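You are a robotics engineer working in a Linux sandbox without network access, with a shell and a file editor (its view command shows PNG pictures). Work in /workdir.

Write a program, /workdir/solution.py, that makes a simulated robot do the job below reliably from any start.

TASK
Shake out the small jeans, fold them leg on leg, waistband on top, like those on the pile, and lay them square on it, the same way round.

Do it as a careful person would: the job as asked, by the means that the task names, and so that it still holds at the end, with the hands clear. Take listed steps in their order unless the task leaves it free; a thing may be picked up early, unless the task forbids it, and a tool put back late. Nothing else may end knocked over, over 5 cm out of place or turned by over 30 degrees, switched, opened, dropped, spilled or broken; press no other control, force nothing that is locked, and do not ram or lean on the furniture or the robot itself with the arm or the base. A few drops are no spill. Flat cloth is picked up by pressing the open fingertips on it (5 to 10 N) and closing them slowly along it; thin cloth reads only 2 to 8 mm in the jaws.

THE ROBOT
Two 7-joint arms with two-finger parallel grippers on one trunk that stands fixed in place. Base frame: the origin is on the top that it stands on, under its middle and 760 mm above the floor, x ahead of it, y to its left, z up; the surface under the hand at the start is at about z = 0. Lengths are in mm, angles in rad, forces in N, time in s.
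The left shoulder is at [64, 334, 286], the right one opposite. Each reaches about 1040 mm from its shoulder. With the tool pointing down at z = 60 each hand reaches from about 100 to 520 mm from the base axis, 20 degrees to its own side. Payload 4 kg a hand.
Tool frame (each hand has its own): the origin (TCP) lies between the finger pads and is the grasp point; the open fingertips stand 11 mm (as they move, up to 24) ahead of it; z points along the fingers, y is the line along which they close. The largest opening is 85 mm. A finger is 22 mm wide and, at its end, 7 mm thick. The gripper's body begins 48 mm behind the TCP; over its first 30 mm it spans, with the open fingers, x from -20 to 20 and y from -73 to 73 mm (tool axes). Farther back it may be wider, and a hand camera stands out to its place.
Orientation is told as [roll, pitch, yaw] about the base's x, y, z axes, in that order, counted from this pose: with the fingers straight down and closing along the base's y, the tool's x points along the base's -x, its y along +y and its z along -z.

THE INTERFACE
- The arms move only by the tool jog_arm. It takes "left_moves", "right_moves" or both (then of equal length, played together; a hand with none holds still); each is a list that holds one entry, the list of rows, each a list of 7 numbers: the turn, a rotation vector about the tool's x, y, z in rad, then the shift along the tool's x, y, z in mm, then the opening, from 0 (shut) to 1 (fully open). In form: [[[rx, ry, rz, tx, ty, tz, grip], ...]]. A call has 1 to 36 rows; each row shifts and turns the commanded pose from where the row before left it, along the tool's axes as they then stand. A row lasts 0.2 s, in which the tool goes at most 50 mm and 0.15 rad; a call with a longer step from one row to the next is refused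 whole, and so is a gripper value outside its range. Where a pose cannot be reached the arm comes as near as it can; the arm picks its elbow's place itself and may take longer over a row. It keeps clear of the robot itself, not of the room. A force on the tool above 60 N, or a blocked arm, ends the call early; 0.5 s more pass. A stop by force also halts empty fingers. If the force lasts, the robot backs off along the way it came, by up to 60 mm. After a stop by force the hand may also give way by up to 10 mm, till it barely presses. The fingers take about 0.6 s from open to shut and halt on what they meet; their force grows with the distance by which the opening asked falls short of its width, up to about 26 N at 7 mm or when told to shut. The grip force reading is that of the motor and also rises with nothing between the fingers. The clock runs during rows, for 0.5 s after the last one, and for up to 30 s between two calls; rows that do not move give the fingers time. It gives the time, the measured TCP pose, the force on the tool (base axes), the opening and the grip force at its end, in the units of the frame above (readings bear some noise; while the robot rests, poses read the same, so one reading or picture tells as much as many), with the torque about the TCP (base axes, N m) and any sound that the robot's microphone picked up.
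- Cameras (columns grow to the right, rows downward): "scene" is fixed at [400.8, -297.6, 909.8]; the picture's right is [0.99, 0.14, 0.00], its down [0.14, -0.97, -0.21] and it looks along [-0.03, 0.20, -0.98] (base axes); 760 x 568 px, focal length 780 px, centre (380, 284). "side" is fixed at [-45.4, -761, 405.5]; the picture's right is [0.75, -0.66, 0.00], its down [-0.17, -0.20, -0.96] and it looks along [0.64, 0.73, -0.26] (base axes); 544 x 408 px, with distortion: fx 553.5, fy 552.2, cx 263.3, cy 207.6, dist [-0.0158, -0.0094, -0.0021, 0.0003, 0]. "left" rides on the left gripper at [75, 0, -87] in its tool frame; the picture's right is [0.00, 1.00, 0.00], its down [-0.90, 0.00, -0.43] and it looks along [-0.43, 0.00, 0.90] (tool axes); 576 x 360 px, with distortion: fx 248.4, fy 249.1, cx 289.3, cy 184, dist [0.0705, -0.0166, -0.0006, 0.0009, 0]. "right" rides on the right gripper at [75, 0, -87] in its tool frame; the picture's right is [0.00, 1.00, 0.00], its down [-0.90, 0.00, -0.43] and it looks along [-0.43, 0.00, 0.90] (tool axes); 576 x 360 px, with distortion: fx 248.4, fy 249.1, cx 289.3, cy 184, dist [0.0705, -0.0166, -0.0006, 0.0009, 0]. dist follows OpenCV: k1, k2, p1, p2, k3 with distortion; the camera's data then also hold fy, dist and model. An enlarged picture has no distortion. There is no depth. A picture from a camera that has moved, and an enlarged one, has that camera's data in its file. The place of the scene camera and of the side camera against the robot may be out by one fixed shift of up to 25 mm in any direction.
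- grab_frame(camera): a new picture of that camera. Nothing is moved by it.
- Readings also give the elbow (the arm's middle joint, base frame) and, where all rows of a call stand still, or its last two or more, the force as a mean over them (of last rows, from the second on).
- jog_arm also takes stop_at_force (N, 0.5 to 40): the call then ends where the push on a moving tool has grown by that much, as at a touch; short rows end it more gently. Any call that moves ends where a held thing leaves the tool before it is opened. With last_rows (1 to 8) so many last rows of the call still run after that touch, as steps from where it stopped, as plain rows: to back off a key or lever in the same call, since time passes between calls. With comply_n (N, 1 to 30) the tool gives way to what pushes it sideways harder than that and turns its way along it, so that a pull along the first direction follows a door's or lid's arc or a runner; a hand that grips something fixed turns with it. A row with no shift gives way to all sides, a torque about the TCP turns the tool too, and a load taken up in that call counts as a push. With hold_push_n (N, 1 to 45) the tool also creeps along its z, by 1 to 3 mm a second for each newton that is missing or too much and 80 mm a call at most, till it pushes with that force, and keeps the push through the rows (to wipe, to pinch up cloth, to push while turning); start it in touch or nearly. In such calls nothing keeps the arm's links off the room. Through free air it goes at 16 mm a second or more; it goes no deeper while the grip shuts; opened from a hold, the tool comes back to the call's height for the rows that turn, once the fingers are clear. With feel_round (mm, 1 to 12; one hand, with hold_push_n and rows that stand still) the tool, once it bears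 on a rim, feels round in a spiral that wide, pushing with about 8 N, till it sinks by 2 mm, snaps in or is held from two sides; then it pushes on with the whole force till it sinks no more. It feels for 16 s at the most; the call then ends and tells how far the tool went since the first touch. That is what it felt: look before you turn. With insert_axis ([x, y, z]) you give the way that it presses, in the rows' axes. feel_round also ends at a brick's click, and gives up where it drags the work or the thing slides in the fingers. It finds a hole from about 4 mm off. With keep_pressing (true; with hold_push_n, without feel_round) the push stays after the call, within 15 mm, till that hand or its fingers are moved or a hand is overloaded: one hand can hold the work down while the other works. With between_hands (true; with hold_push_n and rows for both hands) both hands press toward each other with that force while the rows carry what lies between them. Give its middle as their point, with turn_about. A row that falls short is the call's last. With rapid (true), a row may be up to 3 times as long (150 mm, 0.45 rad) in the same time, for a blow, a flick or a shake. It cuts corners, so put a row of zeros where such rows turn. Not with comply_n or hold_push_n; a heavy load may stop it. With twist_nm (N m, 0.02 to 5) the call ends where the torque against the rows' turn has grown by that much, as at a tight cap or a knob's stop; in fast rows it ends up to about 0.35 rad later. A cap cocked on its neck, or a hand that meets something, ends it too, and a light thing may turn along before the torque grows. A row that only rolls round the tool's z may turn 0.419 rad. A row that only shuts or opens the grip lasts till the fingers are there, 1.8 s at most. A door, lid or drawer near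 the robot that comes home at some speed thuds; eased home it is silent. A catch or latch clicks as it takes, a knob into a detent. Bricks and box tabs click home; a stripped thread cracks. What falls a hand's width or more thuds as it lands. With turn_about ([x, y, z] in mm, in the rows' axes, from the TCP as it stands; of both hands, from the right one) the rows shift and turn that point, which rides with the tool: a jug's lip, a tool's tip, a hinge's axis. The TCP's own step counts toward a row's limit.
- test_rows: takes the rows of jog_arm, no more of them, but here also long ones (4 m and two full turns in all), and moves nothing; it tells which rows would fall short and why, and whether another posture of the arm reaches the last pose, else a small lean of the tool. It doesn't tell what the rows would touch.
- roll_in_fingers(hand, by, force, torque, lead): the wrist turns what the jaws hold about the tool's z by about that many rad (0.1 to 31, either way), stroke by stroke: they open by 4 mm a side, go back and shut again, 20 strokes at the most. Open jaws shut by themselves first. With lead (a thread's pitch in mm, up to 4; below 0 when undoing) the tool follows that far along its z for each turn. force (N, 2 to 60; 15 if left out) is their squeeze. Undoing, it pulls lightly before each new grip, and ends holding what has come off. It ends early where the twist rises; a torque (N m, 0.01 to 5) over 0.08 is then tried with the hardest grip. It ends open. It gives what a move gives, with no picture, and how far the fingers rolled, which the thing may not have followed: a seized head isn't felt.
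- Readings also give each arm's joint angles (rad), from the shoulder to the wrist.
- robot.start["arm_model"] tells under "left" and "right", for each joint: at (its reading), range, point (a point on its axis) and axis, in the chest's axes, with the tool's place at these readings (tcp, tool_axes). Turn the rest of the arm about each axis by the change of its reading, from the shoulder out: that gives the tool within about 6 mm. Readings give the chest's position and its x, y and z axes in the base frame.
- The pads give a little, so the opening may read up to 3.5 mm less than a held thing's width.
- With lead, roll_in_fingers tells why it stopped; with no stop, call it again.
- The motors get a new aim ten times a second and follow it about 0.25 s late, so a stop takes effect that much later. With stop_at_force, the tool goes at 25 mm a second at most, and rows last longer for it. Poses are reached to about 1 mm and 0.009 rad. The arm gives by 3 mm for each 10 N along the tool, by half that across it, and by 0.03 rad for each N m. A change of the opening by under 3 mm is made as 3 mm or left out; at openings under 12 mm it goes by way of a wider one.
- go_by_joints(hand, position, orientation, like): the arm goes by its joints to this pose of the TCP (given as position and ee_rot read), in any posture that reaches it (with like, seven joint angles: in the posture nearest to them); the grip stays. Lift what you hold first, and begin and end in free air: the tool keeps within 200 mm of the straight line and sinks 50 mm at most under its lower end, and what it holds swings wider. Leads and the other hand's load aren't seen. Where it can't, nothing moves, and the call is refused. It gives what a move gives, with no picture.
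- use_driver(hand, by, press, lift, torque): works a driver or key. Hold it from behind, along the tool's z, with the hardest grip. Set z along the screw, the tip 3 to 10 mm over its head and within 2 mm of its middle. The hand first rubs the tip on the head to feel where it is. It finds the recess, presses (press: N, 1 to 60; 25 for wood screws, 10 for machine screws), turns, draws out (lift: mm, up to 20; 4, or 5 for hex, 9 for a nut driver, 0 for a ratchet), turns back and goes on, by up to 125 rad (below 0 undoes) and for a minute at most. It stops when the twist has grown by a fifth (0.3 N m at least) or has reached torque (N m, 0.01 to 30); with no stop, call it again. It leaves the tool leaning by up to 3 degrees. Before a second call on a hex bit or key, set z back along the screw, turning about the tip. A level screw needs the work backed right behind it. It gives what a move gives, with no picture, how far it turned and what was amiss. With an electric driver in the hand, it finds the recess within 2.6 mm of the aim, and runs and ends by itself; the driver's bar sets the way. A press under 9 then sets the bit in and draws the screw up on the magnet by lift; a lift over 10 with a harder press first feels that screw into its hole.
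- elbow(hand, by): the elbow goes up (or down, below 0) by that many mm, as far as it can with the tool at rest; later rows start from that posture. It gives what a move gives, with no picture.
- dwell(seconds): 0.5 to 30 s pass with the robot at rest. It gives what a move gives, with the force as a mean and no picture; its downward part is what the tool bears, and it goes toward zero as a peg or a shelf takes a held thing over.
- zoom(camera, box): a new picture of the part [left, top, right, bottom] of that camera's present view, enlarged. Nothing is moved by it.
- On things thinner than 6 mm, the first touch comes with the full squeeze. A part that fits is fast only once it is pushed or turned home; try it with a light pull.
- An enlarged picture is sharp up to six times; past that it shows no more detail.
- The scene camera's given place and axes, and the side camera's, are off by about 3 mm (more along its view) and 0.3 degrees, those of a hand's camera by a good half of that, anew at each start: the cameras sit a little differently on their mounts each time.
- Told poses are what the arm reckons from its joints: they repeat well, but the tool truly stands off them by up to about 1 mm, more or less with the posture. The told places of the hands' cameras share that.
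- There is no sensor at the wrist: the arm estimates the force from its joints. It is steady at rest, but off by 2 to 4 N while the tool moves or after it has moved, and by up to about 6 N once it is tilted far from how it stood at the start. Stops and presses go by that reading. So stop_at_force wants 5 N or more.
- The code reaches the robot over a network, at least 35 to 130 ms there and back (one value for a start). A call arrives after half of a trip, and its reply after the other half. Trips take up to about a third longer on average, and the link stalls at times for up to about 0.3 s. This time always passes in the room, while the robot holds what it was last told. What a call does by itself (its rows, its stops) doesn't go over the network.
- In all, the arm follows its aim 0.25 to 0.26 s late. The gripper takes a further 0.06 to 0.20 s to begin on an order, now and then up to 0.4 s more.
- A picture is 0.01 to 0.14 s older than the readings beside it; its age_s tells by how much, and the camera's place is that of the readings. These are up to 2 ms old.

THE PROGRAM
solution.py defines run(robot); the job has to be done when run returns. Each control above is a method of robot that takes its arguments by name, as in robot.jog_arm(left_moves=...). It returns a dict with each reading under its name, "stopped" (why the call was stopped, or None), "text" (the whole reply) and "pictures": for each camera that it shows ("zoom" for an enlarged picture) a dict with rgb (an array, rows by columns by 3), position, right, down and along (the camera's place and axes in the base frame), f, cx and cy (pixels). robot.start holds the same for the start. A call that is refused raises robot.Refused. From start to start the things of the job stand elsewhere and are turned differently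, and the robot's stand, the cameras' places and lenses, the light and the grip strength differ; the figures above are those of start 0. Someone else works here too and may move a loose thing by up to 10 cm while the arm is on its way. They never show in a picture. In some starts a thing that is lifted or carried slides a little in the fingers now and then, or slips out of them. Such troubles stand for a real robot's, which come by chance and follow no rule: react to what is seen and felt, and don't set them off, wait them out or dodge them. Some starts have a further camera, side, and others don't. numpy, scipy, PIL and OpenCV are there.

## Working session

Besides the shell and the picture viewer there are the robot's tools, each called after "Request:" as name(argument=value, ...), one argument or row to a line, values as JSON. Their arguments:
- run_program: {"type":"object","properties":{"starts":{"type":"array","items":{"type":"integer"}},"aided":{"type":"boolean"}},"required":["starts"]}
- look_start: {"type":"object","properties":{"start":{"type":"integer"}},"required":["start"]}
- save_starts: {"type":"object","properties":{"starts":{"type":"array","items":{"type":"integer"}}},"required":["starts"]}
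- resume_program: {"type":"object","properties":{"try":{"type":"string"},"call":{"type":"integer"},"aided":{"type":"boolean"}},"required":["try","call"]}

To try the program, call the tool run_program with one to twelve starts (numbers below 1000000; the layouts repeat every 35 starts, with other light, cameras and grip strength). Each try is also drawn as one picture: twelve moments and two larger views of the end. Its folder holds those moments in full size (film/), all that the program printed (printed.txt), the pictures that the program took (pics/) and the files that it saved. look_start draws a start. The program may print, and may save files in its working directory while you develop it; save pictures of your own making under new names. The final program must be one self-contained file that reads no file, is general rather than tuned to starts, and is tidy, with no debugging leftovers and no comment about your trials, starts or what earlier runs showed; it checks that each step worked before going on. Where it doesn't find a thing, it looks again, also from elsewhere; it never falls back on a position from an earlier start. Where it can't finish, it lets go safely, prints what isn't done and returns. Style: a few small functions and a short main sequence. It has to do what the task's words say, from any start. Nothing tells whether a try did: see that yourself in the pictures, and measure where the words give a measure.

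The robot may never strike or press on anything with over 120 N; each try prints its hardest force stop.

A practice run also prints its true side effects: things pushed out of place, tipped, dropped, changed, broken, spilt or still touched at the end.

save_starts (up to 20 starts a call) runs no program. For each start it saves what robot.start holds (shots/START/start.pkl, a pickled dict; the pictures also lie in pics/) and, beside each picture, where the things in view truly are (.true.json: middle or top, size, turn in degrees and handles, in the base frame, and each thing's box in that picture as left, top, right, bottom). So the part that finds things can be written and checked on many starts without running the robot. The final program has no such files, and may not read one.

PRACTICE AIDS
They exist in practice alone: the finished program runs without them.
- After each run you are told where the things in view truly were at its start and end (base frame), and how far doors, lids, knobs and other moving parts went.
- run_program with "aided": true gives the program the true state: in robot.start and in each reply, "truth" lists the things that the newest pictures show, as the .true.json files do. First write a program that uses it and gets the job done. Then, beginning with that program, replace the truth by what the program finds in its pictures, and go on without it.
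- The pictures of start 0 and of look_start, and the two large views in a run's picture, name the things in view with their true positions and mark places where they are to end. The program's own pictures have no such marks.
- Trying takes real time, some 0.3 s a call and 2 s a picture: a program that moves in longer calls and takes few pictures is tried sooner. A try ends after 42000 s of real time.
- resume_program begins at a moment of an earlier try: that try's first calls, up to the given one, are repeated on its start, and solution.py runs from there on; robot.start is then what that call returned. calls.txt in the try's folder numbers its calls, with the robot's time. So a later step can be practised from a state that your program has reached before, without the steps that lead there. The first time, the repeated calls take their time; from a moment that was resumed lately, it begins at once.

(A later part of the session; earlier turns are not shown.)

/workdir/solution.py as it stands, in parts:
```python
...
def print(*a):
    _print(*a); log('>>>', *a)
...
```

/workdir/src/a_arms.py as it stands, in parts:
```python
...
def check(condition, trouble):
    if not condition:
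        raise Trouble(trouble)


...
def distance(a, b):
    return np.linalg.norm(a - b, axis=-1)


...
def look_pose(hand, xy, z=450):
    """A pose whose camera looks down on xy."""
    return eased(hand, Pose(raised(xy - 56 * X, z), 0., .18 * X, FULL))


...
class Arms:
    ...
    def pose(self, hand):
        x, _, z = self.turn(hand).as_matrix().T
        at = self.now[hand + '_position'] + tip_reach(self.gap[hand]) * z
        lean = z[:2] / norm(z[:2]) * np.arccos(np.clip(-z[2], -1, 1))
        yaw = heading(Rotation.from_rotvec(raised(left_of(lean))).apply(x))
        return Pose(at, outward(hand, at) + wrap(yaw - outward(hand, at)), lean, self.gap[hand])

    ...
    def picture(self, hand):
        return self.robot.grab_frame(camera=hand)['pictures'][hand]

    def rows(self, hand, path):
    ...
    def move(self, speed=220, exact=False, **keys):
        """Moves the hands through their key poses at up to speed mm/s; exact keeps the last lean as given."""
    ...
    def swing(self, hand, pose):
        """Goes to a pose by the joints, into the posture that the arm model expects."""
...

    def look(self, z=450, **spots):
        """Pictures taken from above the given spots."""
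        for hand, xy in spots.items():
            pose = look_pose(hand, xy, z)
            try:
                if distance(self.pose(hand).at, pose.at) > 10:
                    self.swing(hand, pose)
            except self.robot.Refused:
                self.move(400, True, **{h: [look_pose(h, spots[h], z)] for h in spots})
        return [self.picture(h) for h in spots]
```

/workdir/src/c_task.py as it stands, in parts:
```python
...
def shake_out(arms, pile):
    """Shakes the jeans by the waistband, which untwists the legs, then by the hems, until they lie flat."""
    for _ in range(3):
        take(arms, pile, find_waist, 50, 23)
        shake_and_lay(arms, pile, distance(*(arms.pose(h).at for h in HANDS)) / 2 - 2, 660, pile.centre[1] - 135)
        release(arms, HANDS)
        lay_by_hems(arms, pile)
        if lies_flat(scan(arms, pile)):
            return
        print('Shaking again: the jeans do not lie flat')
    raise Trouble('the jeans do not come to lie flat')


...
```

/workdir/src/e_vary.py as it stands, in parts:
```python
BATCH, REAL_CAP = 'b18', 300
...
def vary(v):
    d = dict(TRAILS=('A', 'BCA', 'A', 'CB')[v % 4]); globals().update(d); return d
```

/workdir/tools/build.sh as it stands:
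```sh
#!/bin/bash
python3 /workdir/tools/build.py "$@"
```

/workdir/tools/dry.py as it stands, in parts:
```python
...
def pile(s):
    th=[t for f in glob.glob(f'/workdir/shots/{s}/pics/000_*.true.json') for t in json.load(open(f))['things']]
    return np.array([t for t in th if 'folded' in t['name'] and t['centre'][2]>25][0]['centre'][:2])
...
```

```bash
cd /workdir && cat src/b_vision.py
```

```text
# ---------------------------------------------------------------- vision

CELL, CORNER, SHAPE = 2., np.array([-100., -1100.]), (600, 1000)  # the map of the table
PLACES = np.moveaxis(np.indices(SHAPE), 0, -1) * CELL + CORNER
FINGERS = np.array([(0, 300), (140, 262), (170, 212), (207, 212), (203, 342), (373, 342), (369, 212),
                    (407, 212), (436, 262), (576, 300), (576, 360), (0, 360)])  # in a hand camera's picture
PILE_TOP = 54.

# along points from the end with the waistband to the other; half holds half the length and half the width.
Pile = namedtuple('Pile', 'centre along half')


def pile_axes(pile):
    return np.array([pile.along, left_of(pile.along)])


def lens(picture):
    matrix = [[picture['f'], 0, picture['cx']], [0, picture.get('fy', picture['f']), picture['cy']], [0, 0, 1]]
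    return np.array(matrix, float), np.array(picture.get('dist', np.zeros(5)), float)


def on_level(picture, pixels, z):
    """Where the rays through pixels meet the height z."""
    flat = cv2.undistortPoints(np.reshape(pixels, (-1, 1, 2)).astype(float), *lens(picture))[:, 0]
    rays = flat @ np.array([picture['right'], picture['down']]) + picture['along']
    eye = np.array(picture['position'])
    return eye[:2] + rays[:, :2] * (eye[2] - z) / np.maximum(-rays[:, 2:], .05)


def sample(picture, image, places, z):
    """The values of an image at a grid of places at height z."""
    axes = np.array([picture['right'], picture['down'], picture['along']])
    local = (raised(places.reshape(-1, 2), z) - picture['position']) @ axes.T
    pixels = cv2.projectPoints(local, np.zeros(3), np.zeros(3), *lens(picture))[0]
    return cv2.remap(image, pixels.reshape(places.shape).astype(np.float32), None, cv2.INTER_LINEAR)


def grid(centre, way, along, across):
    return centre + along[:, None, None] * way + across[:, None] * left_of(way)


def blueness(picture):
    rgb = cv2.GaussianBlur(picture['rgb'].astype(np.float32), (0, 0), .8)
    return (rgb[..., 2] - rgb[..., 0]) / (rgb.sum(-1) + 15)


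def denim(picture):
    """Mask of the denim in a hand camera's picture."""
    blue = cv2.fillPoly(blueness(picture), [FINGERS], -1)
    smooth = cv2.blur(blue, (3, 3))
    core = (smooth > max(np.percentile(smooth, 99) - .085, .015)).astype(np.uint8)
    core = cv2.morphologyEx(core, cv2.MORPH_OPEN, np.ones((5, 5), np.uint8))
    core = cv2.morphologyEx(core, cv2.MORPH_CLOSE, np.ones((5, 5), np.uint8))
    return core | (cv2.dilate(core, np.ones((5, 5), np.uint8)) & (blue > -.08))


def paint(chart, outline, value):
    cv2.fillPoly(chart, [np.round((outline - CORNER)[:, ::-1] / CELL).astype(np.int32)], value)


def patches(pictures, z, pile=None):
    """The patches of denim at height z but for the pile, as the nearest camera sees them: arrays of points, largest first."""
    whole, nearest = np.zeros(SHAPE, np.uint8), np.full(SHAPE, np.inf)
    for picture in pictures:
        chart, eye = np.zeros_like(whole), np.array(picture['position'])
        mask = cv2.resize(denim(picture), None, fx=2, fy=2, interpolation=cv2.INTER_NEAREST)
        for outline in cv2.findContours(mask, cv2.RETR_EXTERNAL, cv2.CHAIN_APPROX_NONE)[0]:
            paint(chart, on_level(picture, outline / 2 - .25, z), 1)
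        if pile:
            foot = grid(pile.centre, pile.along, *np.outer(pile.half + 17, (-1, 1))).reshape(-1, 2)
            top = eye[:2] + (foot - eye[:2]) * (eye[2] - z) / (eye[2] - PILE_TOP)
            paint(chart, cv2.convexHull(np.r_[foot, top].astype(np.float32))[:, 0], 0)
        far = distance(PLACES, eye[:2])
        whole, nearest = np.where(far < nearest, chart, whole), np.minimum(far, nearest)
    count, labels, stats, _ = cv2.connectedComponentsWithStats(whole, connectivity=4)
    return sorted((PLACES[labels == n] for n in range(1, count) if stats[n, 4] * CELL ** 2 > 3000), key=len, reverse=True)


def denim_in(pictures, z, pile=None):
    found = patches(pictures, z, pile)
    check(found, 'the jeans are not in sight')
    return found


def boxed(points):
    """The least rectangle round a patch, as a Pile, and how much of it the patch fills."""
    centre, size, angle = cv2.minAreaRect(points.astype(np.float32))
    along = unit(np.radians(angle + 90 * (size[1] > size[0])))
    box = Pile(np.array(centre), along * np.sign(along[0] + 1e-9), np.sort(size)[::-1] / 2)
    return box, len(points) * CELL ** 2 / (np.prod(size) + 1)


def pile_in(picture):
    """The patch that looks most like a pile of folded jeans, or None."""
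    boxes = [boxed(points) for points in patches([picture], PILE_TOP - 14)]
    boxes = [(box, fill) for box, fill in boxes if fill > .85 and 105 < box.half[0] < 165 and 80 < box.half[1] < 130]
    return max(boxes, key=lambda found: found[1])[0] if boxes else None


def stitching(picture, pile, end):
    """How clearly the seam of a waistband shows across one end (+1 or -1) of the pile."""
    places = grid(pile.centre, end * pile.along, pile.half[0] - np.arange(14., 66), np.arange(-10., 70))
    light = np.log(sample(picture, picture['rgb'][..., 2].astype(np.float32), places, PILE_TOP - 8) + 5).mean(1)
    return (light[:-12] + light[12:] - 2 * light[6:-6]).max()


def loose_end(points):
    """The point of a patch that sticks out most, and the way from there into the patch."""
    rim = cv2.convexHull(points.astype(np.float32))[:, 0].astype(float)
    tip = rim[np.maximum(260 - distance(rim[:, None], points[::7]), 0).sum(1).argmin()]
    return tip, toward(tip, points[distance(points, tip) < 90].mean(0))


def leg_end(points, way):
    """Middle of the end of a band of cloth that runs along way, and its direction there."""
    for _ in range(3):
        depth = (points @ way).max() - points @ way
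        check(depth.max() > 60, 'no leg lies in sight')
        near = points[(depth > 35) & (depth < 75)].mean(0)
        behind = points[(depth > 125) & (depth < 165) & (distance(points, near) < 170)]
        if len(behind):
            way = toward(behind.mean(0), near)
    along, across = (points - near) @ way, (points - near) @ left_of(way)
    check((np.abs(across) < 15).any(), 'no leg lies in sight')
    end = along[np.abs(across) < 15].max()
    band = across[(np.abs(along - end + 30) < 8) & (np.abs(across) < 130)]
    return near + end * way + (band.max() + band.min()) / 2 * left_of(way), way


def waist_edge(points, way):
    """The waistband that ends a patch toward way: its outward normal, its near and its far corner."""
    def length(normal):
        along = points @ normal
        return (along > along.max() - 22).sum() * (1 + normal @ way)

    points = points[points @ way > (points @ way).max() - 160]
    normal = max(unit(heading(way) + np.radians(np.arange(-50, 51, 2))), key=length)
    across = left_of(normal) * np.sign(left_of(normal)[0])
    near, far = [points[np.argmax(points @ (1.3 * normal + side * across))] for side in (-1, 1)]
    return normal, near, far


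def spans(points, origin, way, stations):
    """The offsets of a patch's right and left edge from a line, at stations along it."""
    along, across = (points - origin) @ way, (points - origin) @ left_of(way)
    bands = [across[np.abs(along - station) < 5] for station in stations]
    check(all(map(len, bands)), 'the jeans do not lie stretched out')
    return np.array([(band.min(), band.max()) for band in bands])


def straight(points, near, far):
    """Whether the edge of a patch keeps close to the line between its near and its far corner."""
    bulge = spans(points, (near + far) / 2, toward(near, far), np.arange(-90, 91, 15))[:, 1]
    return np.abs(bulge).max() < 22


def astride(points, spot):
    """The place beside spot where fingers that are open along x both stand best on a patch."""
    places = spot + np.arange(-30, 31, 3)[:, None] * X
    cover = [(distance(points, places[:, None] + side * FULL / 2 * X) < 22).sum(1) for side in (-1, 1)]
    return places[np.min(cover, 0).argmax()]


def left_behind(picture, end, way):
    """Whether denim still lies on the table from end on along way, as far as the picture shows that stretch."""
    places = grid(end, way, np.arange(20., 111, 10), np.arange(-50., 51, 10))
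    blue = (blueness(picture) > -.06).astype(np.uint8)
    return sample(picture, blue, places, 4).sum() > .4 * sample(picture, np.ones_like(blue), places, 4).sum()


def rumpled(picture, pile):
    """The depth of the shadows that run across the top of the jeans on the pile."""
    places = grid(pile.centre, pile.along, np.arange(-110., 115), np.arange(-55., 35))
    blue = cv2.GaussianBlur(picture['rgb'][..., 2].astype(np.float32), (0, 0), .7)
    light = np.log(sample(picture, blue, places, PILE_TOP + 48) + 5)
    return np.percentile(cv2.morphologyEx(light, cv2.MORPH_BLACKHAT, np.ones((31, 1), np.uint8))[25:-25], 98)
```

```bash
cd /workdir && cat tools/build.py tools/dry.py src/d_dev.py src/e_vary.py src/patch.py; ls runs | tail -20; ls tools/old; cat tools/lib.py tools/sheet.py
```

```text
import sys
src=lambda n:open('/workdir/src/'+n+'.py').read()
s=src('a_arms')+src('b_vision')+src('c_task')
if sys.argv[1:]!=['final']:
    def rep(a,b):
        global s
        assert s.count(a)==1,(a,s.count(a)); s=s.replace(a,b)
    rep("    bend, last = np.array([start - 165","    extra(arms, 'swing', 'left')\n    bend, last = np.array([start - 165")
    rep("    return (672 < depth.max()","    log('   flat', depth.max(), distance(near, far), widths, np.degrees(heading(normal)))\n    return (672 < depth.max()")
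    rep("    check(np.ptp(edges) < 212","    log('   strip', np.ptp(edges), distance(waist, hem))\n    check(np.ptp(edges) < 212")
    rep("    return points[out > out.max() - 6]","    log('   overhang', side, out.max())\n    return points[out > out.max() - 6]")
    rep("    arms.move(120, left=[Pose(hanging(","    extra(arms, 'U', 'left')\n    arms.move(120, left=[Pose(hanging(")
    rep("    arms.move(140, left=[Pose(on_pile(pile, 100","    extra(arms, 'hems', 'right')\n    arms.move(140, left=[Pose(on_pile(pile, 100")
    exec(open('/workdir/src/patch.py').read())
    s+=src('d_dev')+src('e_vary')
open('/workdir/solution.py','w').write(s); print(s.count('\n'),'lines')
import os,sys,glob,json,time,copy,re; sys.path.insert(0,'/workdir/tools')
from lib import *; from mock import Mock
n=int(sys.argv[1]); verbose=len(sys.argv)>2
G={'__name__':'sol'}; exec(open('/workdir/solution.py').read(),G)
def pile(s):
    th=[t for f in glob.glob(f'/workdir/shots/{s}/pics/000_*.true.json') for t in json.load(open(f))['things']]
    return np.array([t for t in th if 'folded' in t['name'] and t['centre'][2]>25][0]['centre'][:2])
C=pile(n); PILE=G['Pile'](C,G['unit'](np.radians(-47. if n==6 else 0.)),np.array([132,100.]))
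def shape(poly):
    ch=np.zeros(G['SHAPE'],np.uint8); G['paint'](ch,np.array(poly,float),1); return G['PLACES'][ch>0]
def seen(*a,**k):
    w=G['where'](); x=G['lane'](PILE); h=105 if C[1]>300 else 75
    half=[(0,0),(133,0),(163,100),(175,160),(178,230),(h+58,710),(h-58,710),(0,235)]
    full=half+[(-u,s) for u,s in half[::-1]]
    if 'loose' in w: return shape([C+(190,-470)+np.array(p) for p in[(-120,-100),(0,-230),(60,-220),(110,0),(60,130),(-100,110)]])
    if 'hems' in w and 'find_hems' in w: return shape([(x+u,C[1]-150-710+s) for u,s in[(0,0),(133,0),(178,220),(163,710),(47,710),(0,235),(-47,710),(-163,710),(-178,220),(-133,0)]])
    if 'strip' in w: return shape([(x-u,C[1]-145-s) for u,s in half])
    return shape([(x+u,C[1]-145-s) for u,s in full])
class M(Mock):
    def grab_frame(s,camera): return {'pictures':{camera:None}}
m=M(n); m.r['stopped']=None; back={}
def LOG(s):
    st=re.search(r' s(\d+) l:',s)
    if verbose and ' pic ' not in s or s.startswith('>>>') or (st and int(st[1])>12) or 'sway' in s or ('crowd' in s and float(s.split()[-1])>10): print(re.sub(r' (F|E%s)\[[^]]*\]|np.float64|array'%('' if len(sys.argv)>3 else '|q'),'',re.sub(r'(\.\d\d)\d+',r'\1',s))[:230])
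G['LOG']=LOG; G['variant']=lambda name:int(os.environ.get('V',n)); G['_print']=lambda *a:None; G['WORKING_TIME']=int(os.environ.get('T',50))
G['left_behind']=lambda *a:False; G['rumpled']=lambda *a:.3; G['denim_in']=lambda p,z,pile=None:G['patches']() if z>50 else [seen()]; G['pile_in']=lambda p:PILE; G['stitching']=lambda *a:0
G['patches']=lambda *a:[shape([C+p for p in[(-130,-100),(130,-100),(130,100),(-130,100)]])]
def tail(arms,pile,spot=None):
    arms.look(left=spot); return {'left':(spot+[-50,-30],np.array([0,-1.]))}
G['find_tail']=tail
print('====',n,C); t0=time.time(); G['run'](m); print([b[:4] for b in m.bad[:8]],round(m.t),round(time.time()-t0))

for h in('left','right'):
    T=np.array([[t[0],*t[2:]] for t in m.trace if t[1]==h]); k=T[:,1].argmin(); w=np.hypot(np.maximum(T[:,1]-(C[0]-380),0),np.maximum(T[:,2]-(C[1]-912),0))
    print('   elbow',h,'wall gap',T[k,1]-(C[0]-640),'at',T[k,0],*(('wardrobe',w.min().round(),'at',T[w.argmin(),0]) if h=='right' else ()))


# ---------------------------------------------------------------- development shim
import sys, os, time, traceback
LOG = None
def log(*a):
    s = ' '.join(str(np.round(x, 1).tolist() if isinstance(x, (np.ndarray, float)) else x) for x in a).replace(', ', ',')
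    if LOG: LOG(s)
    else: open('log.txt', 'a').write(s + '\n')
_print = print
def print(*a):
    _print(*a); log('>>>', *a)
def variant(name):
    for i in range(1000):
        try: os.mkdir(f'/workdir/var/{name}_{i}'); return i
        except FileExistsError: pass
class TimeUp(BaseException): pass
SKIP = {'play', '<listcomp>', '<dictcomp>', '<genexpr>', '<lambda>', 'call', 'run', 'real_run', 'fold_and_stack', 'wrapped', 'picture', 'look', 'edges', '<module>', 'extra', 'take', 'through'}
def where():
    f, names = sys._getframe(1), []
    while f:
        if f.f_globals is globals() and f.f_code.co_name not in SKIP: names.append(f.f_code.co_name)
        f = f.f_back
    return '.'.join(names[::-1])
class Spy:
    def __init__(s, robot):
        s.r = robot; s.start = robot.start; s.Refused = robot.Refused; s.n = 0; s.t0 = time.time(); s.arms = None
    def __getattr__(s, name):
        def call(tag=None, **kw):
            try: r = getattr(s.r, name)(**kw)
            except s.Refused as e: log('REFUSED', name, where(), str(e)[:200]); raise
            s.n += 1
            if name in ('grab_frame', 'zoom'):
                log(f"#{s.n} pic {kw['camera'] if name != 'zoom' else 'zoom'} {tag or where()}")
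                for t in r.get('truth') or []:
                    if 'blue' in t['name'] and t != getattr(s, 'last', None):
                        s.last = t; log('    T', str({k: v for k, v in t.items() if k not in ('name', 'box')}).replace('.0,', ',').replace('.0]', ']'))
                return r
            a = s.arms; old, a.now = a.now, r
            log(f"#{s.n} [{r['time_s']:.1f}/{time.time()-s.t0:.0f}] {where()} s{getattr(a,'strain',0):.0f}", *[f"{h[0]}:{np.round(a.pose(h).at).astype(int).tolist()} w{r[h+'_grip_width']} F{np.round(r[h+'_wrist_force']).astype(int).tolist()} L{np.round(np.degrees(a.pose(h).lean)).astype(int).tolist()} Y{np.degrees(a.pose(h).yaw):.0f} E{np.round(r[h+'_elbow']).astype(int).tolist()} q{np.round(r[h+'_joint angles'],1).tolist()}" for h in HANDS], (r['stopped'] or '')[:90], *[f'!!{k}:{v}' for k, v in r.items() if 'reach' in k or 'sound' in k or 'hear' in k])
            a.now, a.strain = old, 0
            return r
        return call
def extra(arms, tag, *cams):
    for c in cams:
        if c in arms.robot.start['pictures']: arms.robot.grab_frame(tag=tag, camera=c)
def watch(name, before=(), after=(), show=False):
    f = globals()[name]
    def wrapped(*a, **k):
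        if before: extra(a[0], 'pre ' + where() + '.' + name, *before)
        out = f(*a, **k)
        if show: log('   =', name, re.sub(r'array|np.float64|\s+', '', re.sub(r'(\.\d\d)\d+', r'\1', repr(out))))
        if after: extra(a[0], 'post ' + where() + '.' + name, *after)
        return out
    globals()[name] = wrapped
for n in 'pile_in loose_end find_tail find_waist find_hems find_fold find_strip left_behind rumpled'.split(): watch(n, show=True)
watch('stroke_out', before=('scene', 'side'))
watch('put_down', before=('scene', 'side'))
_init = Arms.__init__
def init(self, robot): _init(self, robot); robot.arms = self
Arms.__init__ = init
_attempt = fold_and_stack
def cap(arms, more=3600):
    if time.time() - arms.robot.t0 > REAL_CAP + more: raise TimeUp
def fold_and_stack(arms, pile):
    cap(arms, 0)
    return _attempt(arms, pile)
real_run = run
def run(robot):
    v = variant(BATCH) % 12; log('variant', v, vary(v))
    try: real_run(Spy(robot))
    except TimeUp: print('time up')
    except Exception: print(traceback.format_exc()[-900:])

BATCH, REAL_CAP = 'b18', 300
def loosen(arms, pile): raise TimeUp
def vary(v):
    d = dict(TRAILS=('A', 'BCA', 'A', 'CB')[v % 4]); globals().update(d); return d
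i=s.index("        top = np.array([410, y + 480, height])"); j=s.index("        with suppress(Trouble):\n            take(arms, pile, partial(find_tail")
s=s[:i]+'''        for n, kind in enumerate(TRAILS if height > 1000 else 'A'):
            top, mid, end = {'A': ((410, 480), (410, 350), (410, 0)), 'B': ((500, 385), (405, 320), (410, -40)), 'C': ((330, 480), (430, 380), (410, 0))}[kind]
            top, mid, end = (np.array([p[0], y + p[1], height - d]) for p, d in ((top, 0), (mid, 50), (end, 235)))
            way = outward('right', top); log('trail', kind)
            arms.move(400, right=[arms.shifted('right', 160 * UP * (height > 1000) * (n == 0)), Pose(top, way, 1.9 * unit(way))],
                      left=[Pose(), look_pose('left', np.array([450, 400]))])
            arms.rest(3, ['right'])
            if len(TRAILS) > 1: extra(arms, 'top', 'left')
            arms.move(200, right=[Pose(mid), Pose(end, 0., 1.42 * unit(-.7))], left=[Pose(), look_pose('left', spot)])
            if len(TRAILS) > 1: extra(arms, 'trail' + kind, 'left')
'''+s[j:]
rep("    take(arms, pile, find_hems, 44","    find_hems(arms, pile); raise TimeUp\n    take(arms, pile, find_hems, 44")
016_start193
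016_start195
016_start196
016_start197
016_start199
016_start205
016_start207
017_start1022
017_start1028
017_start1031
017_start1035
017_start1047
018_start1050
018_start1053
018_start1054
018_start1055
018_start1062
018_start1063
018_start1070
018_start1071
a10.py
a16.py
a17.py
b10.py
b15.py
b16.py
b17.py
c10.py
c11.py
c12.py
c13.py
c14.py
c15.py
c16.py
c17.py
d17.py
import numpy as np, cv2, json, pickle
from scipy.spatial.transform import Rotation as Rot
R0=np.diag([-1.,1,-1])
def project(c,P):
    P=np.asarray(P,float); d=P-np.asarray(c['position'])
    x,y,z=d@np.asarray(c['right']),d@np.asarray(c['down']),d@np.asarray(c['along'])
    ok=z>1; z=np.where(ok,z,1); x,y=x/z,y/z
    if c.get('dist') is not None:
        k1,k2,p1,p2,k3=c['dist']; r=x*x+y*y; ok&=r<2.6
        s=1+k1*r+k2*r*r+k3*r**3
        x,y=x*s+2*p1*x*y+p2*(r+2*x*x),y*s+p1*(r+2*y*y)+2*p2*x*y
    u=np.stack([c['f']*x+c['cx'],c.get('fy',c['f'])*y+c['cy']],-1)
    u[~ok]=-1e4
    return u
def ray(c,uv):
    uv=np.asarray(uv,float).reshape(-1,1,2)
    K=np.array([[c['f'],0,c['cx']],[0,c.get('fy',c['f']),c['cy']],[0,0,1]])
    n=cv2.undistortPoints(uv,K,np.asarray(c.get('dist',np.zeros(5)),float))[:,0]
    return n[:,:1]*np.asarray(c['right'])+n[:,1:]*np.asarray(c['down'])+np.asarray(c['along'])
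def onplane(c,uv,z=0):
    d=ray(c,uv); p=np.asarray(c['position']); return p+d*((z-p[2])/d[:,2:])
def ortho(c,x0=-100,x1=900,y0=-900,y1=900,res=2,z=0):
    # picture: up = +x, left = +y
    xs=np.arange(x1,x0,-res); ys=np.arange(y1,y0,-res)
    X,Y=np.meshgrid(xs,ys,indexing='ij'); u=project(c,np.stack([X,Y,np.full(X.shape,z)],-1)).astype(np.float32)
    return cv2.remap(c['rgb'],u[...,0],u[...,1],cv2.INTER_LINEAR)
def load(path):
    c=json.load(open(path[:-4]+'.json')); c['rgb']=cv2.imread(path)[...,::-1].copy(); return c
def start(s): return pickle.load(open(f'/workdir/shots/{s}/start.pkl','rb'))
import cv2,numpy as np,sys,os
def sheet(files,out,cols=4,w=480,labels=None):
    ims=[]
    for i,f in enumerate(files):
        im=cv2.imread(f) if isinstance(f,str) else f
        if im is None: im=np.zeros((300,400,3),np.uint8)
        h=int(im.shape[0]*w/im.shape[1]); im=cv2.resize(im,(w,h),interpolation=cv2.INTER_AREA)
        lab=labels[i] if labels else (f if isinstance(f,str) else '')
        cv2.putText(im,str(lab)[-40:],(4,16),0,0.5,(0,255,255),1,cv2.LINE_AA)
        ims.append(im)
    H=max(i.shape[0] for i in ims)
    ims=[cv2.copyMakeBorder(i,0,H-i.shape[0],0,0,0) for i in ims]
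    while len(ims)%cols: ims.append(np.zeros_like(ims[0]))
    cv2.imwrite(out,np.vstack([np.hstack(ims[i:i+cols]) for i in range(0,len(ims),cols)]))
if __name__=='__main__':
    sheet(sys.argv[4:],sys.argv[1],int(sys.argv[2]),int(sys.argv[3]))
```

```bash
cd /workdir && mkdir -p var && python3 - <<'E'
p='src/a_arms.py'; s=open(p).read()
i=s.index("    def look(self, z=450, **spots):")
s=s[:i]+'''    def look(self, z=450, **spots):
        """Pictures taken from above the given spots. The hands get there by the joints, or else by rows."""
        poses = {h: look_pose(h, xy, z) for h, xy in spots.items()}

        def away(margin=10):
            return [h for h in poses if distance(self.pose(h).at, poses[h].at) > margin]

        for by_rows in (False, True, False):
            for hand in away():
                with suppress(self.robot.Refused):
                    self.swing(hand, poses[hand])
            if by_rows and away():
                with suppress(Trouble):
                    self.move(400, True, **{h: [pose] for h, pose in poses.items()})
        check(not away(80), 'a camera does not get to its place')
        return [self.picture(h) for h in spots]


'''
open(p,'w').write(s)
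p='src/c_task.py'; s=open(p).read()
a="660, pile.centre[1] - 135)"; assert s.count(a)==1
s=s.replace(a,"660, pile.centre[1] - 155)")
open(p,'w').write(s)
open('src/patch.py','w').write('')
open('src/e_vary.py','w').write("\nBATCH, REAL_CAP = 'b19', 1e9\ndef vary(v): return {}\n")
E
tools/build.sh; for L in 3 1 2 0 12 23 25 21; do python3 tools/dry.py $L 2>&1 | tail -14; done
```

```text
1113 lines
==== 3 [275. 414.]
#32 [54.6/1] open_waist.shake_and_lay.sway s0 l:[530,309,650] w7 L[34,-67] Y26 r:[270,309,720] w7 L[19,59] Y0 
#53 [88.5/1] shake_out.shake_and_lay.sway s0 l:[492,309,735] w7 L[40,-65] Y26 r:[308,309,755] w7 L[6,71] Y0 
#73 [122.3/2] shake_out.lay_by_hems.shake_and_lay.sway s0 l:[505,309,765] w7 L[40,-66] Y26 r:[295,309,785] w7 L[7,74] Y-0 
>>> Done: the jeans lie folded on the pile.
[(210.8, 'left', 6, 7), (210.8, 'left', 7, 16)] 231 3
   elbow left wall gap 391.0 at 36.0
   elbow right wall gap 334.0 at 36.0 wardrobe 191.0 at 31.0
==== 1 [475. 414.]
#32 [54.6/1] open_waist.shake_and_lay.sway s0 l:[530,309,650] w7 L[34,-67] Y26 r:[270,309,720] w7 L[20,59] Y0 
#53 [88.5/1] shake_out.shake_and_lay.sway s0 l:[492,309,735] w7 L[40,-65] Y26 r:[308,309,755] w7 L[6,71] Y0 
#73 [122.3/2] shake_out.lay_by_hems.shake_and_lay.sway s0 l:[505,309,765] w7 L[40,-66] Y26 r:[295,309,785] w7 L[7,74] Y-0 
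>>> Done: the jeans lie folded on the pile.
[] 231 3
   elbow left wall gap 191.0 at 36.0
   elbow right wall gap 134.0 at 36.0 wardrobe 41.0 at 68.0
==== 2 [425. 464.]
#32 [54.8/1] open_waist.shake_and_lay.sway s0 l:[530,359,650] w7 L[38,-67] Y26 r:[270,359,720] w7 L[19,64] Y0 
#54 [88.7/1] shake_out.shake_and_lay.sway s0 l:[492,359,735] w7 L[48,-62] Y26 r:[308,359,755] w7 L[8,75] Y0 
#74 [122.5/2] shake_out.lay_by_hems.shake_and_lay.sway s0 l:[505,359,765] w7 L[47,-65] Y26 r:[295,359,785] w7 L[8,79] Y-0 
>>> Done: the jeans lie folded on the pile.
[] 231 3
   elbow left wall gap 241.0 at 36.0
   elbow right wall gap 178.0 at 59.0 wardrobe 105.0 at 110.0
==== 0 [325. 164.]
#32 [54.4/1] open_waist.shake_and_lay.sway s0 l:[530,59,650] w7 L[32,-62] Y26 r:[270,59,720] w7 L[20,44] Y-0 
#54 [87.7/1] shake_out.shake_and_lay.sway s0 l:[492,59,735] w7 L[32,-66] Y26 r:[308,59,755] w7 L[3,57] Y0 
#74 [121.5/2] shake_out.lay_by_hems.shake_and_lay.sway s0 l:[475,237,765] w7 L[35,-73] Y26 r:[325,237,785] w7 L[5,71] Y0 
>>> Done: the jeans lie folded on the pile.
[] 239 3
   elbow left wall gap 341.0 at 36.0
   elbow right wall gap 296.0 at 186.0 wardrobe 160.0 at 68.0
==== 12 [425.  64.]
#32 [55.0/1] open_waist.shake_and_lay.sway s0 l:[530,-41,650] w7 L[39,-61] Y26 r:[270,-41,720] w7 L[19,42] Y-0 
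#52 [88.5/1] shake_out.shake_and_lay.sway s0 l:[492,-41,735] w7 L[32,-66] Y26 r:[308,-41,755] w7 L[7,57] Y0 
#72 [123.3/2] shake_out.lay_by_hems.shake_and_lay.sway s0 l:[475,237,765] w7 L[37,-77] Y26 r:[325,237,785] w7 L[5,71] Y0 
>>> Done: the jeans lie folded on the pile.
[(52.9, 'right', 0, 11), (52.9, 'right', 2, 6), (52.9, 'right', 4, 4), (86.3, 'right', 0, 10)] 242 3
   elbow left wall gap 235.0 at 36.0
   elbow right wall gap 182.0 at 53.0 wardrobe 313.0 at 169.0
==== 23 [225. 164.]
#32 [54.4/1] open_waist.shake_and_lay.sway s0 l:[480,59,650] w7 L[32,-62] Y26 r:[220,59,720] w7 L[20,44] Y0 
#52 [87.9/1] shake_out.shake_and_lay.sway s0 l:[444,59,735] w7 L[32,-66] Y26 r:[256,59,755] w7 L[1,55] Y0 
#58 [98.0/2] shake_out.shake_and_lay.move s13 l:[452,-282,416] w7 L[14,-39] Y4 r:[264,-282,419] w7 L[-6,7] Y0 
#72 [121.9/2] shake_out.lay_by_hems.shake_and_lay.sway s0 l:[425,237,765] w7 L[39,-73] Y26 r:[275,237,785] w7 L[4,69] Y0 
>>> Done: the jeans lie folded on the pile.
[(85.7, 'right', 0, 3)] 239 4
   elbow left wall gap 389.0 at 120.0
   elbow right wall gap 375.0 at 50.0 wardrobe 375.0 at 166.0
==== 25 [475. 214.]
#32 [54.6/1] open_waist.shake_and_lay.sway s0 l:[530,109,650] w7 L[33,-64] Y26 r:[270,109,720] w7 L[19,46] Y-0 
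#52 [88.1/1] shake_out.shake_and_lay.sway s0 l:[492,109,735] w7 L[32,-66] Y26 r:[308,109,755] w7 L[3,59] Y0 
#72 [121.9/2] shake_out.lay_by_hems.shake_and_lay.sway s0 l:[475,237,765] w7 L[35,-73] Y26 r:[325,237,785] w7 L[5,71] Y-0 
>>> Done: the jeans lie folded on the pile.
[] 239 3
   elbow left wall gap 191.0 at 36.0
   elbow right wall gap 127.0 at 58.0 wardrobe 179.0 at 136.0
==== 21 [275. 314.]
#32 [54.4/1] open_waist.shake_and_lay.sway s0 l:[530,209,650] w7 L[34,-66] Y26 r:[270,209,720] w7 L[18,52] Y-0 
#52 [88.2/1] shake_out.shake_and_lay.sway s0 l:[492,209,735] w7 L[32,-66] Y26 r:[308,209,755] w7 L[4,64] Y-0 
#72 [122.1/2] shake_out.lay_by_hems.shake_and_lay.sway s0 l:[475,237,765] w7 L[32,-66] Y26 r:[325,237,785] w7 L[7,70] Y0 
>>> Done: the jeans lie folded on the pile.
[(218.3, 'left', 7, 12)] 238 3
   elbow left wall gap 391.0 at 36.0
   elbow right wall gap 325.0 at 57.0 wardrobe 275.0 at 138.0
```

```bash
cd /workdir && tools/build.sh final && python3 -m py_compile solution.py && python3 -m pyflakes solution.py 2>&1 | head; grep -n "log(\|extra(\|variant" solution.py; cp solution.py tools/old/final19.py; nproc
```

```text
1031 lines
python3.13: No module named pyflakes
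450:    light = np.log(sample(picture, picture['rgb'][..., 2].astype(np.float32), places, PILE_TOP - 8) + 5).mean(1)
522:    light = np.log(sample(picture, blue, places, PILE_TOP + 48) + 5)
2
```

```bash
cd /workdir && python3 - <<'E'
import dis,builtins,types
src=open('solution.py').read(); G={'__name__':'s'}; code=compile(src,'s','exec'); exec(code,G)
used=set()
def walk(c):
    for i in dis.get_instructions(c):
        if i.opname in('LOAD_GLOBAL','LOAD_NAME'):
            used.add(i.argval)
            if i.argval not in G and not hasattr(builtins,i.argval): print('undefined',i.argval,c.co_name)
    for k in c.co_consts:
        if isinstance(k,types.CodeType): walk(k)
walk(code)
print('unused',[k for k in G if k not in used and not k.startswith('__')])
print(max(map(len,src.splitlines())))
E
```

```text
unused ['run']
126
```

Request:
run_program(
  starts=[210,211,212,213,214,215,217,218,222,223],
  aided=false,
)

```text
start 210: the program ran to its end; ended at 469 s after 202 calls; force stops 0; side effects: none; picture: runs/019_start210/film.png
truly, at the start (base frame, mm): small blue jeans middle [517.0, -311.0, 27.0], its own corners (two of the hem, then the upper outer ends) [[517.0, -466.0, 19.0], [577.0, -370.0, 24.0], [595.0, -243.0, 10.0], [518.0, -332.0, 6.0]], the middle of its top edge [516.0, -269.0, 2.0], 26% lying open; folded small jeans middle [325.0, 164.0, 40.0], turned 91.0 degrees; folded small jeans middle [332.0, 168.0, 13.0], turned 89.0 degrees
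truly, at the end (base frame, mm): small blue jeans middle [315.0, 177.0, 70.0], its own corners (two of the hem, then the upper outer ends) [[352.0, 188.0, 79.0], [375.0, 179.0, 71.0], [203.0, 219.0, 89.0], [215.0, 198.0, 104.0]], the middle of its top edge [210.0, 90.0, 66.0], 21% lying open; folded small jeans middle [325.0, 164.0, 40.0], turned 91.0 degrees; folded small jeans middle [332.0, 168.0, 13.0], turned 89.0 degrees
Shaking again: the jeans do not lie flat
Done: the jeans lie folded on the pile.

start 211: the program ran to its end; ended at 1109 s after 477 calls; force stops 0; side effects: none; picture: runs/019_start211/film.png
truly, at the start (base frame, mm): small blue jeans middle [641.0, -54.0, 27.0], its own corners (two of the hem, then the upper outer ends) [[632.0, -209.0, 19.0], [698.0, -117.0, 24.0], [723.0, 9.0, 10.0], [641.0, -76.0, 6.0]], the middle of its top edge [643.0, -12.0, 2.0], 26% lying open; folded small jeans middle [475.0, 414.0, 40.0], turned 91.0 degrees; folded small jeans middle [481.0, 418.0, 13.0], turned 89.0 degrees
truly, at the end (base frame, mm): small blue jeans middle [470.0, 414.0, 71.0], its own corners (two of the hem, then the upper outer ends) [[547.0, 445.0, 78.0], [491.0, 436.0, 84.0], [378.0, 451.0, 109.0], [365.0, 462.0, 97.0]], the middle of its top edge [340.0, 364.0, 79.0], 21% lying open; folded small jeans middle [475.0, 414.0, 40.0], turned 91.0 degrees; folded small jeans middle [481.0, 418.0, 13.0], turned 89.0 degrees
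This attempt failed: the waistband does not lie open
Shaking again: the jeans do not lie flat
Pinching again: the jeans slipped from a hand
Shaking again: the jeans do not lie flat
Shaking again: the jeans do not lie flat
This attempt failed: the jeans do not come to lie flat
Shaking again: the jeans do not lie flat
Shaking again: the jeans do not lie flat
Done: the jeans lie folded on the pile.

start 212: the program ran to its end; ended at 422 s after 198 calls; force stops 0; side effects: none; picture: runs/019_start212/film.png
truly, at the start (base frame, mm): small blue jeans middle [599.0, 26.0, 27.0], its own corners (two of the hem, then the upper outer ends) [[600.0, -130.0, 19.0], [660.0, -33.0, 24.0], [676.0, 94.0, 10.0], [600.0, 4.0, 6.0]], the middle of its top edge [597.0, 67.0, 2.0], 26% lying open; folded small jeans middle [425.0, 464.0, 40.0], turned 91.0 degrees; folded small jeans middle [432.0, 468.0, 13.0], turned 89.0 degrees
truly, at the end (base frame, mm): small blue jeans middle [409.0, 455.0, 70.0], its own corners (two of the hem, then the upper outer ends) [[356.0, 493.0, 83.0], [448.0, 482.0, 73.0], [287.0, 499.0, 88.0], [289.0, 463.0, 99.0]], the middle of its top edge [288.0, 376.0, 61.0], 22% lying open; folded small jeans middle [425.0, 464.0, 40.0], turned 91.0 degrees; folded small jeans middle [432.0, 468.0, 13.0], turned 89.0 degrees
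Shaking again: the jeans do not lie flat
Done: the jeans lie folded on the pile.

start 213: the program ran to its end; ended at 932 s after 409 calls; force stops 0; side effects: none; picture: runs/019_start213/film.png
truly, at the start (base frame, mm): small blue jeans middle [449.0, -60.0, 27.0], its own corners (two of the hem, then the upper outer ends) [[464.0, -216.0, 19.0], [515.0, -113.0, 24.0], [519.0, 15.0, 10.0], [452.0, -82.0, 6.0]], the middle of its top edge [443.0, -19.0, 2.0], 26% lying open; folded small jeans middle [275.0, 414.0, 40.0], turned 91.0 degrees; folded small jeans middle [281.0, 418.0, 13.0], turned 89.0 degrees
truly, at the end (base frame, mm): small blue jeans middle [265.0, 411.0, 70.0], its own corners (two of the hem, then the upper outer ends) [[294.0, 440.0, 77.0], [307.0, 435.0, 67.0], [151.0, 452.0, 76.0], [174.0, 474.0, 107.0]], the middle of its top edge [147.0, 357.0, 109.0], 21% lying open; folded small jeans middle [275.0, 414.0, 40.0], turned 91.0 degrees; folded small jeans middle [281.0, 418.0, 13.0], turned 89.0 degrees
This attempt failed: the hand does not reach that side of the pile
This attempt failed: the waistband does not lie open
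Shaking again: the jeans do not lie flat
Done: the jeans lie folded on the pile.

start 214: the program ran to its end; ended at 911 s after 378 calls; force stops 0; side effects: none; picture: runs/019_start214/film.png
truly, at the start (base frame, mm): small blue jeans middle [485.0, -39.0, 27.0], its own corners (two of the hem, then the upper outer ends) [[498.0, -194.0, 19.0], [550.0, -92.0, 24.0], [556.0, 36.0, 10.0], [488.0, -60.0, 6.0]], the middle of its top edge [480.0, 3.0, 2.0], 26% lying open; folded small jeans middle [275.0, 364.0, 40.0], turned 91.0 degrees; folded small jeans middle [281.0, 368.0, 13.0], turned 89.0 degrees
truly, at the end (base frame, mm): small blue jeans middle [283.0, 326.0, 67.0], its own corners (two of the hem, then the upper outer ends) [[284.0, 423.0, 62.0], [162.0, 205.0, 11.0], [164.0, 406.0, 64.0], [200.0, 428.0, 90.0]], the middle of its top edge [167.0, 318.0, 107.0], 26% lying open; folded small jeans middle [275.0, 364.0, 40.0], turned 91.0 degrees
Shaking again: the jeans do not lie flat
Pinching again: the jeans slipped from a hand
This attempt failed: a hand did not get to its place
This attempt failed: the waistband does not lie open
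This attempt failed: stopped in row 9 (left hand): the arm was blocked (arm near the robot's body); the commanded pose is now the measured one
Not done: the jeans do not lie neatly folded on the pile.

start 215: the program ran to its end; ended at 1178 s after 524 calls; force stops 0; side effects: none; picture: runs/019_start215/film.png
truly, at the start (base frame, mm): small blue jeans middle [558.0, -97.0, 27.0], its own corners (two of the hem, then the upper outer ends) [[548.0, -252.0, 19.0], [614.0, -160.0, 24.0], [640.0, -35.0, 10.0], [558.0, -119.0, 6.0]], the middle of its top edge [560.0, -55.0, 2.0], 26% lying open; folded small jeans middle [375.0, 364.0, 40.0], turned 91.0 degrees; folded small jeans middle [381.0, 368.0, 13.0], turned 89.0 degrees
truly, at the end (base frame, mm): small blue jeans middle [361.0, 359.0, 72.0], its own corners (two of the hem, then the upper outer ends) [[375.0, 378.0, 80.0], [361.0, 413.0, 72.0], [245.0, 424.0, 72.0], [258.0, 416.0, 102.0]], the middle of its top edge [225.0, 305.0, 89.0], 21% lying open; folded small jeans middle [375.0, 364.0, 40.0], turned 91.0 degrees; folded small jeans middle [381.0, 368.0, 13.0], turned 89.0 degrees
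This attempt failed: the hand does not reach that side of the pile
This attempt failed: the waistband does not lie open
This attempt failed: the waistband does not lie open
This attempt failed: the waistband does not lie open
This attempt failed: the jeans do not lie smooth and square
Not done: the jeans do not lie neatly folded on the pile.

start 217: the program ran to its end; ended at 1231 s after 514 calls; force stops 0; side effects: none; picture: runs/019_start217/film.png
truly, at the start (base frame, mm): small blue jeans middle [612.0, -302.0, 27.0], its own corners (two of the hem, then the upper outer ends) [[623.0, -457.0, 19.0], [676.0, -356.0, 24.0], [684.0, -228.0, 10.0], [615.0, -323.0, 6.0]], the middle of its top edge [608.0, -260.0, 2.0], 26% lying open; folded small jeans middle [425.0, 164.0, 40.0], turned 91.0 degrees; folded small jeans middle [432.0, 168.0, 13.0], turned 89.0 degrees
truly, at the end (base frame, mm): small blue jeans middle [368.0, 159.0, 70.0], its own corners (two of the hem, then the upper outer ends) [[326.0, 202.0, 80.0], [356.0, 209.0, 64.0], [249.0, 207.0, 68.0], [260.0, 214.0, 117.0]], the middle of its top edge [233.0, 106.0, 93.0], 21% lying open
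This attempt failed: the legs do not lie side by side
Pinching again: the jeans slipped from a hand
Shaking again: the jeans do not lie flat
Shaking again: the jeans do not lie flat
Shaking again: the jeans do not lie flat
This attempt failed: the jeans do not come to lie flat
This attempt failed: the waistband does not lie open
This attempt failed: the jeans hang over the pile
Not done: the jeans do not lie neatly folded on the pile.

start 218: the program ran to its end; ended at 314 s after 143 calls; force stops 0; side effects: none; picture: runs/019_start218/film.png
truly, at the start (base frame, mm): small blue jeans middle [522.0, 4.0, 27.0], its own corners (two of the hem, then the upper outer ends) [[545.0, -151.0, 20.0], [591.0, -46.0, 24.0], [590.0, 82.0, 10.0], [527.0, -18.0, 6.0]], the middle of its top edge [515.0, 45.0, 2.0], 26% lying open; folded small jeans middle [325.0, 464.0, 40.0], turned 91.0 degrees; folded small jeans middle [332.0, 468.0, 13.0], turned 89.0 degrees
truly, at the end (base frame, mm): small blue jeans middle [313.0, 459.0, 71.0], its own corners (two of the hem, then the upper outer ends) [[338.0, 494.0, 81.0], [344.0, 502.0, 83.0], [218.0, 519.0, 79.0], [225.0, 524.0, 110.0]], the middle of its top edge [185.0, 410.0, 96.0], 20% lying open; folded small jeans middle [325.0, 464.0, 40.0], turned 91.0 degrees; folded small jeans middle [332.0, 468.0, 13.0], turned 89.0 degrees
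Done: the jeans lie folded on the pile.

start 222: the program ran to its end; ended at 1043 s after 433 calls; force stops 0; side effects: none; picture: runs/019_start222/film.png
truly, at the start (base frame, mm): small blue jeans middle [598.0, -413.0, 27.0], its own corners (two of the hem, then the upper outer ends) [[581.0, -567.0, 19.0], [652.0, -478.0, 24.0], [683.0, -354.0, 10.0], [597.0, -434.0, 6.0]], the middle of its top edge [602.0, -371.0, 2.0], 26% lying open; folded small jeans middle [425.0, 64.0, 40.0], turned 91.0 degrees; folded small jeans middle [432.0, 68.0, 13.0], turned 89.0 degrees
truly, at the end (base frame, mm): small blue jeans middle [428.0, -464.0, 25.0], its own corners (two of the hem, then the upper outer ends) [[336.0, -548.0, 4.0], [551.0, -434.0, 14.0], [520.0, -391.0, 16.0], [522.0, -559.0, 9.0]], the middle of its top edge [495.0, -449.0, 67.0], 24% lying open
This attempt failed: the jeans slipped from a hand
This attempt failed: the jeans slipped from a hand
This attempt failed: there is no clear way for the arms
This attempt failed: the waistband does not lie open
This attempt failed: the waistband does not lie open
This attempt failed: the waistband does not lie open
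This attempt failed: the waistband does not lie open
Not done: the jeans do not lie neatly folded on the pile.

start 223: the program ran to its end; ended at 339 s after 152 calls; force stops 0; side effects: none; picture: runs/019_start223/film.png
truly, at the start (base frame, mm): small blue jeans middle [518.0, -37.0, 27.0], its own corners (two of the hem, then the upper outer ends) [[486.0, -190.0, 19.0], [565.0, -107.0, 24.0], [607.0, 13.0, 10.0], [514.0, -59.0, 6.0]], the middle of its top edge [525.0, 4.0, 2.0], 26% lying open; folded small jeans middle [325.0, 414.0, 40.0], turned 91.0 degrees; folded small jeans middle [331.0, 418.0, 13.0], turned 89.0 degrees
truly, at the end (base frame, mm): small blue jeans middle [313.0, 415.0, 70.0], its own corners (two of the hem, then the upper outer ends) [[324.0, 435.0, 81.0], [328.0, 437.0, 73.0], [204.0, 469.0, 83.0], [220.0, 472.0, 119.0]], the middle of its top edge [188.0, 356.0, 99.0], 21% lying open; folded small jeans middle [325.0, 414.0, 40.0], turned 91.0 degrees; folded small jeans middle [331.0, 418.0, 13.0], turned 89.0 degrees
Done: the jeans lie folded on the pile.
```

```bash
cd /workdir && ls runs | grep 019 && for s in 210 214; do ls runs/019_start$s runs/019_start$s/pics | head -30; done; head -c 1500 runs/019_start214/calls.txt
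```

```text
019_start210
019_start211
019_start212
019_start213
019_start214
019_start215
019_start217
019_start218
019_start222
019_start223
runs/019_start210:
calls.txt
film
film.png
pics
printed.txt
solution.py

runs/019_start210/pics:
000_left.json
000_left.png
000_right.json
000_right.png
000_scene.json
000_scene.png
000_side.json
000_side.png
005_left.json
005_left.png
007_left.json
007_left.png
011_left.json
011_left.png
012_right.json
012_right.png
016_left.json
016_left.png
017_right.json
017_right.png
020_left.json
runs/019_start214:
calls.txt
film
film.png
pics
printed.txt
solution.py

runs/019_start214/pics:
000_left.json
000_left.png
000_right.json
000_right.png
000_scene.json
000_scene.png
000_side.json
000_side.png
005_left.json
005_left.png
007_left.json
007_left.png
011_left.json
011_left.png
012_right.json
012_right.png
015_left.json
015_left.png
016_right.json
016_right.png
019_left.json
1 8.0 s go_by_joints
2 15.9 s go_by_joints
3 16.0 s grab_frame
4 18.1 s go_by_joints
5 18.2 s grab_frame
6 22.3 s go_by_joints
7 23.6 s go_by_joints
8 23.6 s grab_frame
9 23.8 s grab_frame
10 25.2 s go_by_joints
11 26.7 s go_by_joints
12 26.9 s grab_frame
13 27.0 s grab_frame
14 29.9 s go_by_joints
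15 30.1 s grab_frame
16 31.7 s jog_arm
17 32.9 s jog_arm
18 34.3 s jog_arm
19 38.1 s jog_arm
20 39.0 s jog_arm
21 43.1 s jog_arm
22 44.3 s jog_arm
23 51.3 s jog_arm
24 51.4 s grab_frame
25 52.9 s jog_arm
26 54.1 s jog_arm
27 56.1 s jog_arm
28 63.8 s jog_arm
29 65.3 s jog_arm
30 67.5 s jog_arm
31 72.0 s jog_arm
32 87.3 s jog_arm
33 91.4 s jog_arm
34 94.0 s jog_arm
35 95.2 s jog_arm
36 97.0 s jog_arm
37 100.4 s jog_arm
38 103.1 s jog_arm
39 104.4 s jog_arm
40 105.6 s jog_arm
41 110.0 s go_by_joints
42 114.2 s go_by_joints
43 114.3 s grab_frame
44 114.5 s grab_frame
45 117.5 s jog_arm
46 119.5 s jog_arm
47 120.9 s jog_arm
48 124.0 s jog_arm
49 124.8 s jog_arm
50 127.9 s jog_arm
51 135.2 s jog_arm
52 139.3 s jog_arm
53 141.2 s jog_arm
54 142.4 s jog_arm
55 144.2 s jog_arm
56 147.8 s jog_arm
57 151.2 s jog_arm
58 152.6 s jog_arm
59 154.7 s jog_arm
60 159.1 s go_by_joints
61 163.2 s go_by_joints
62 163.3 s grab_frame
63 163.5 s grab_frame
64 166.6 s jog_arm
65 168.6 s jog_arm
66 170.0 s jog_arm
67 172.8 s jog_arm
68 173.7 s jog_arm
69 177.1 s jog_arm
70 184.9 s jog_arm
71 188.4 s jog_arm
72 190.8 s jog_arm
73 192.0 s jog_arm
74 193.8 s jog_arm
75 197.4 s jog_arm
76 201.1 s jog_arm
77 202
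```

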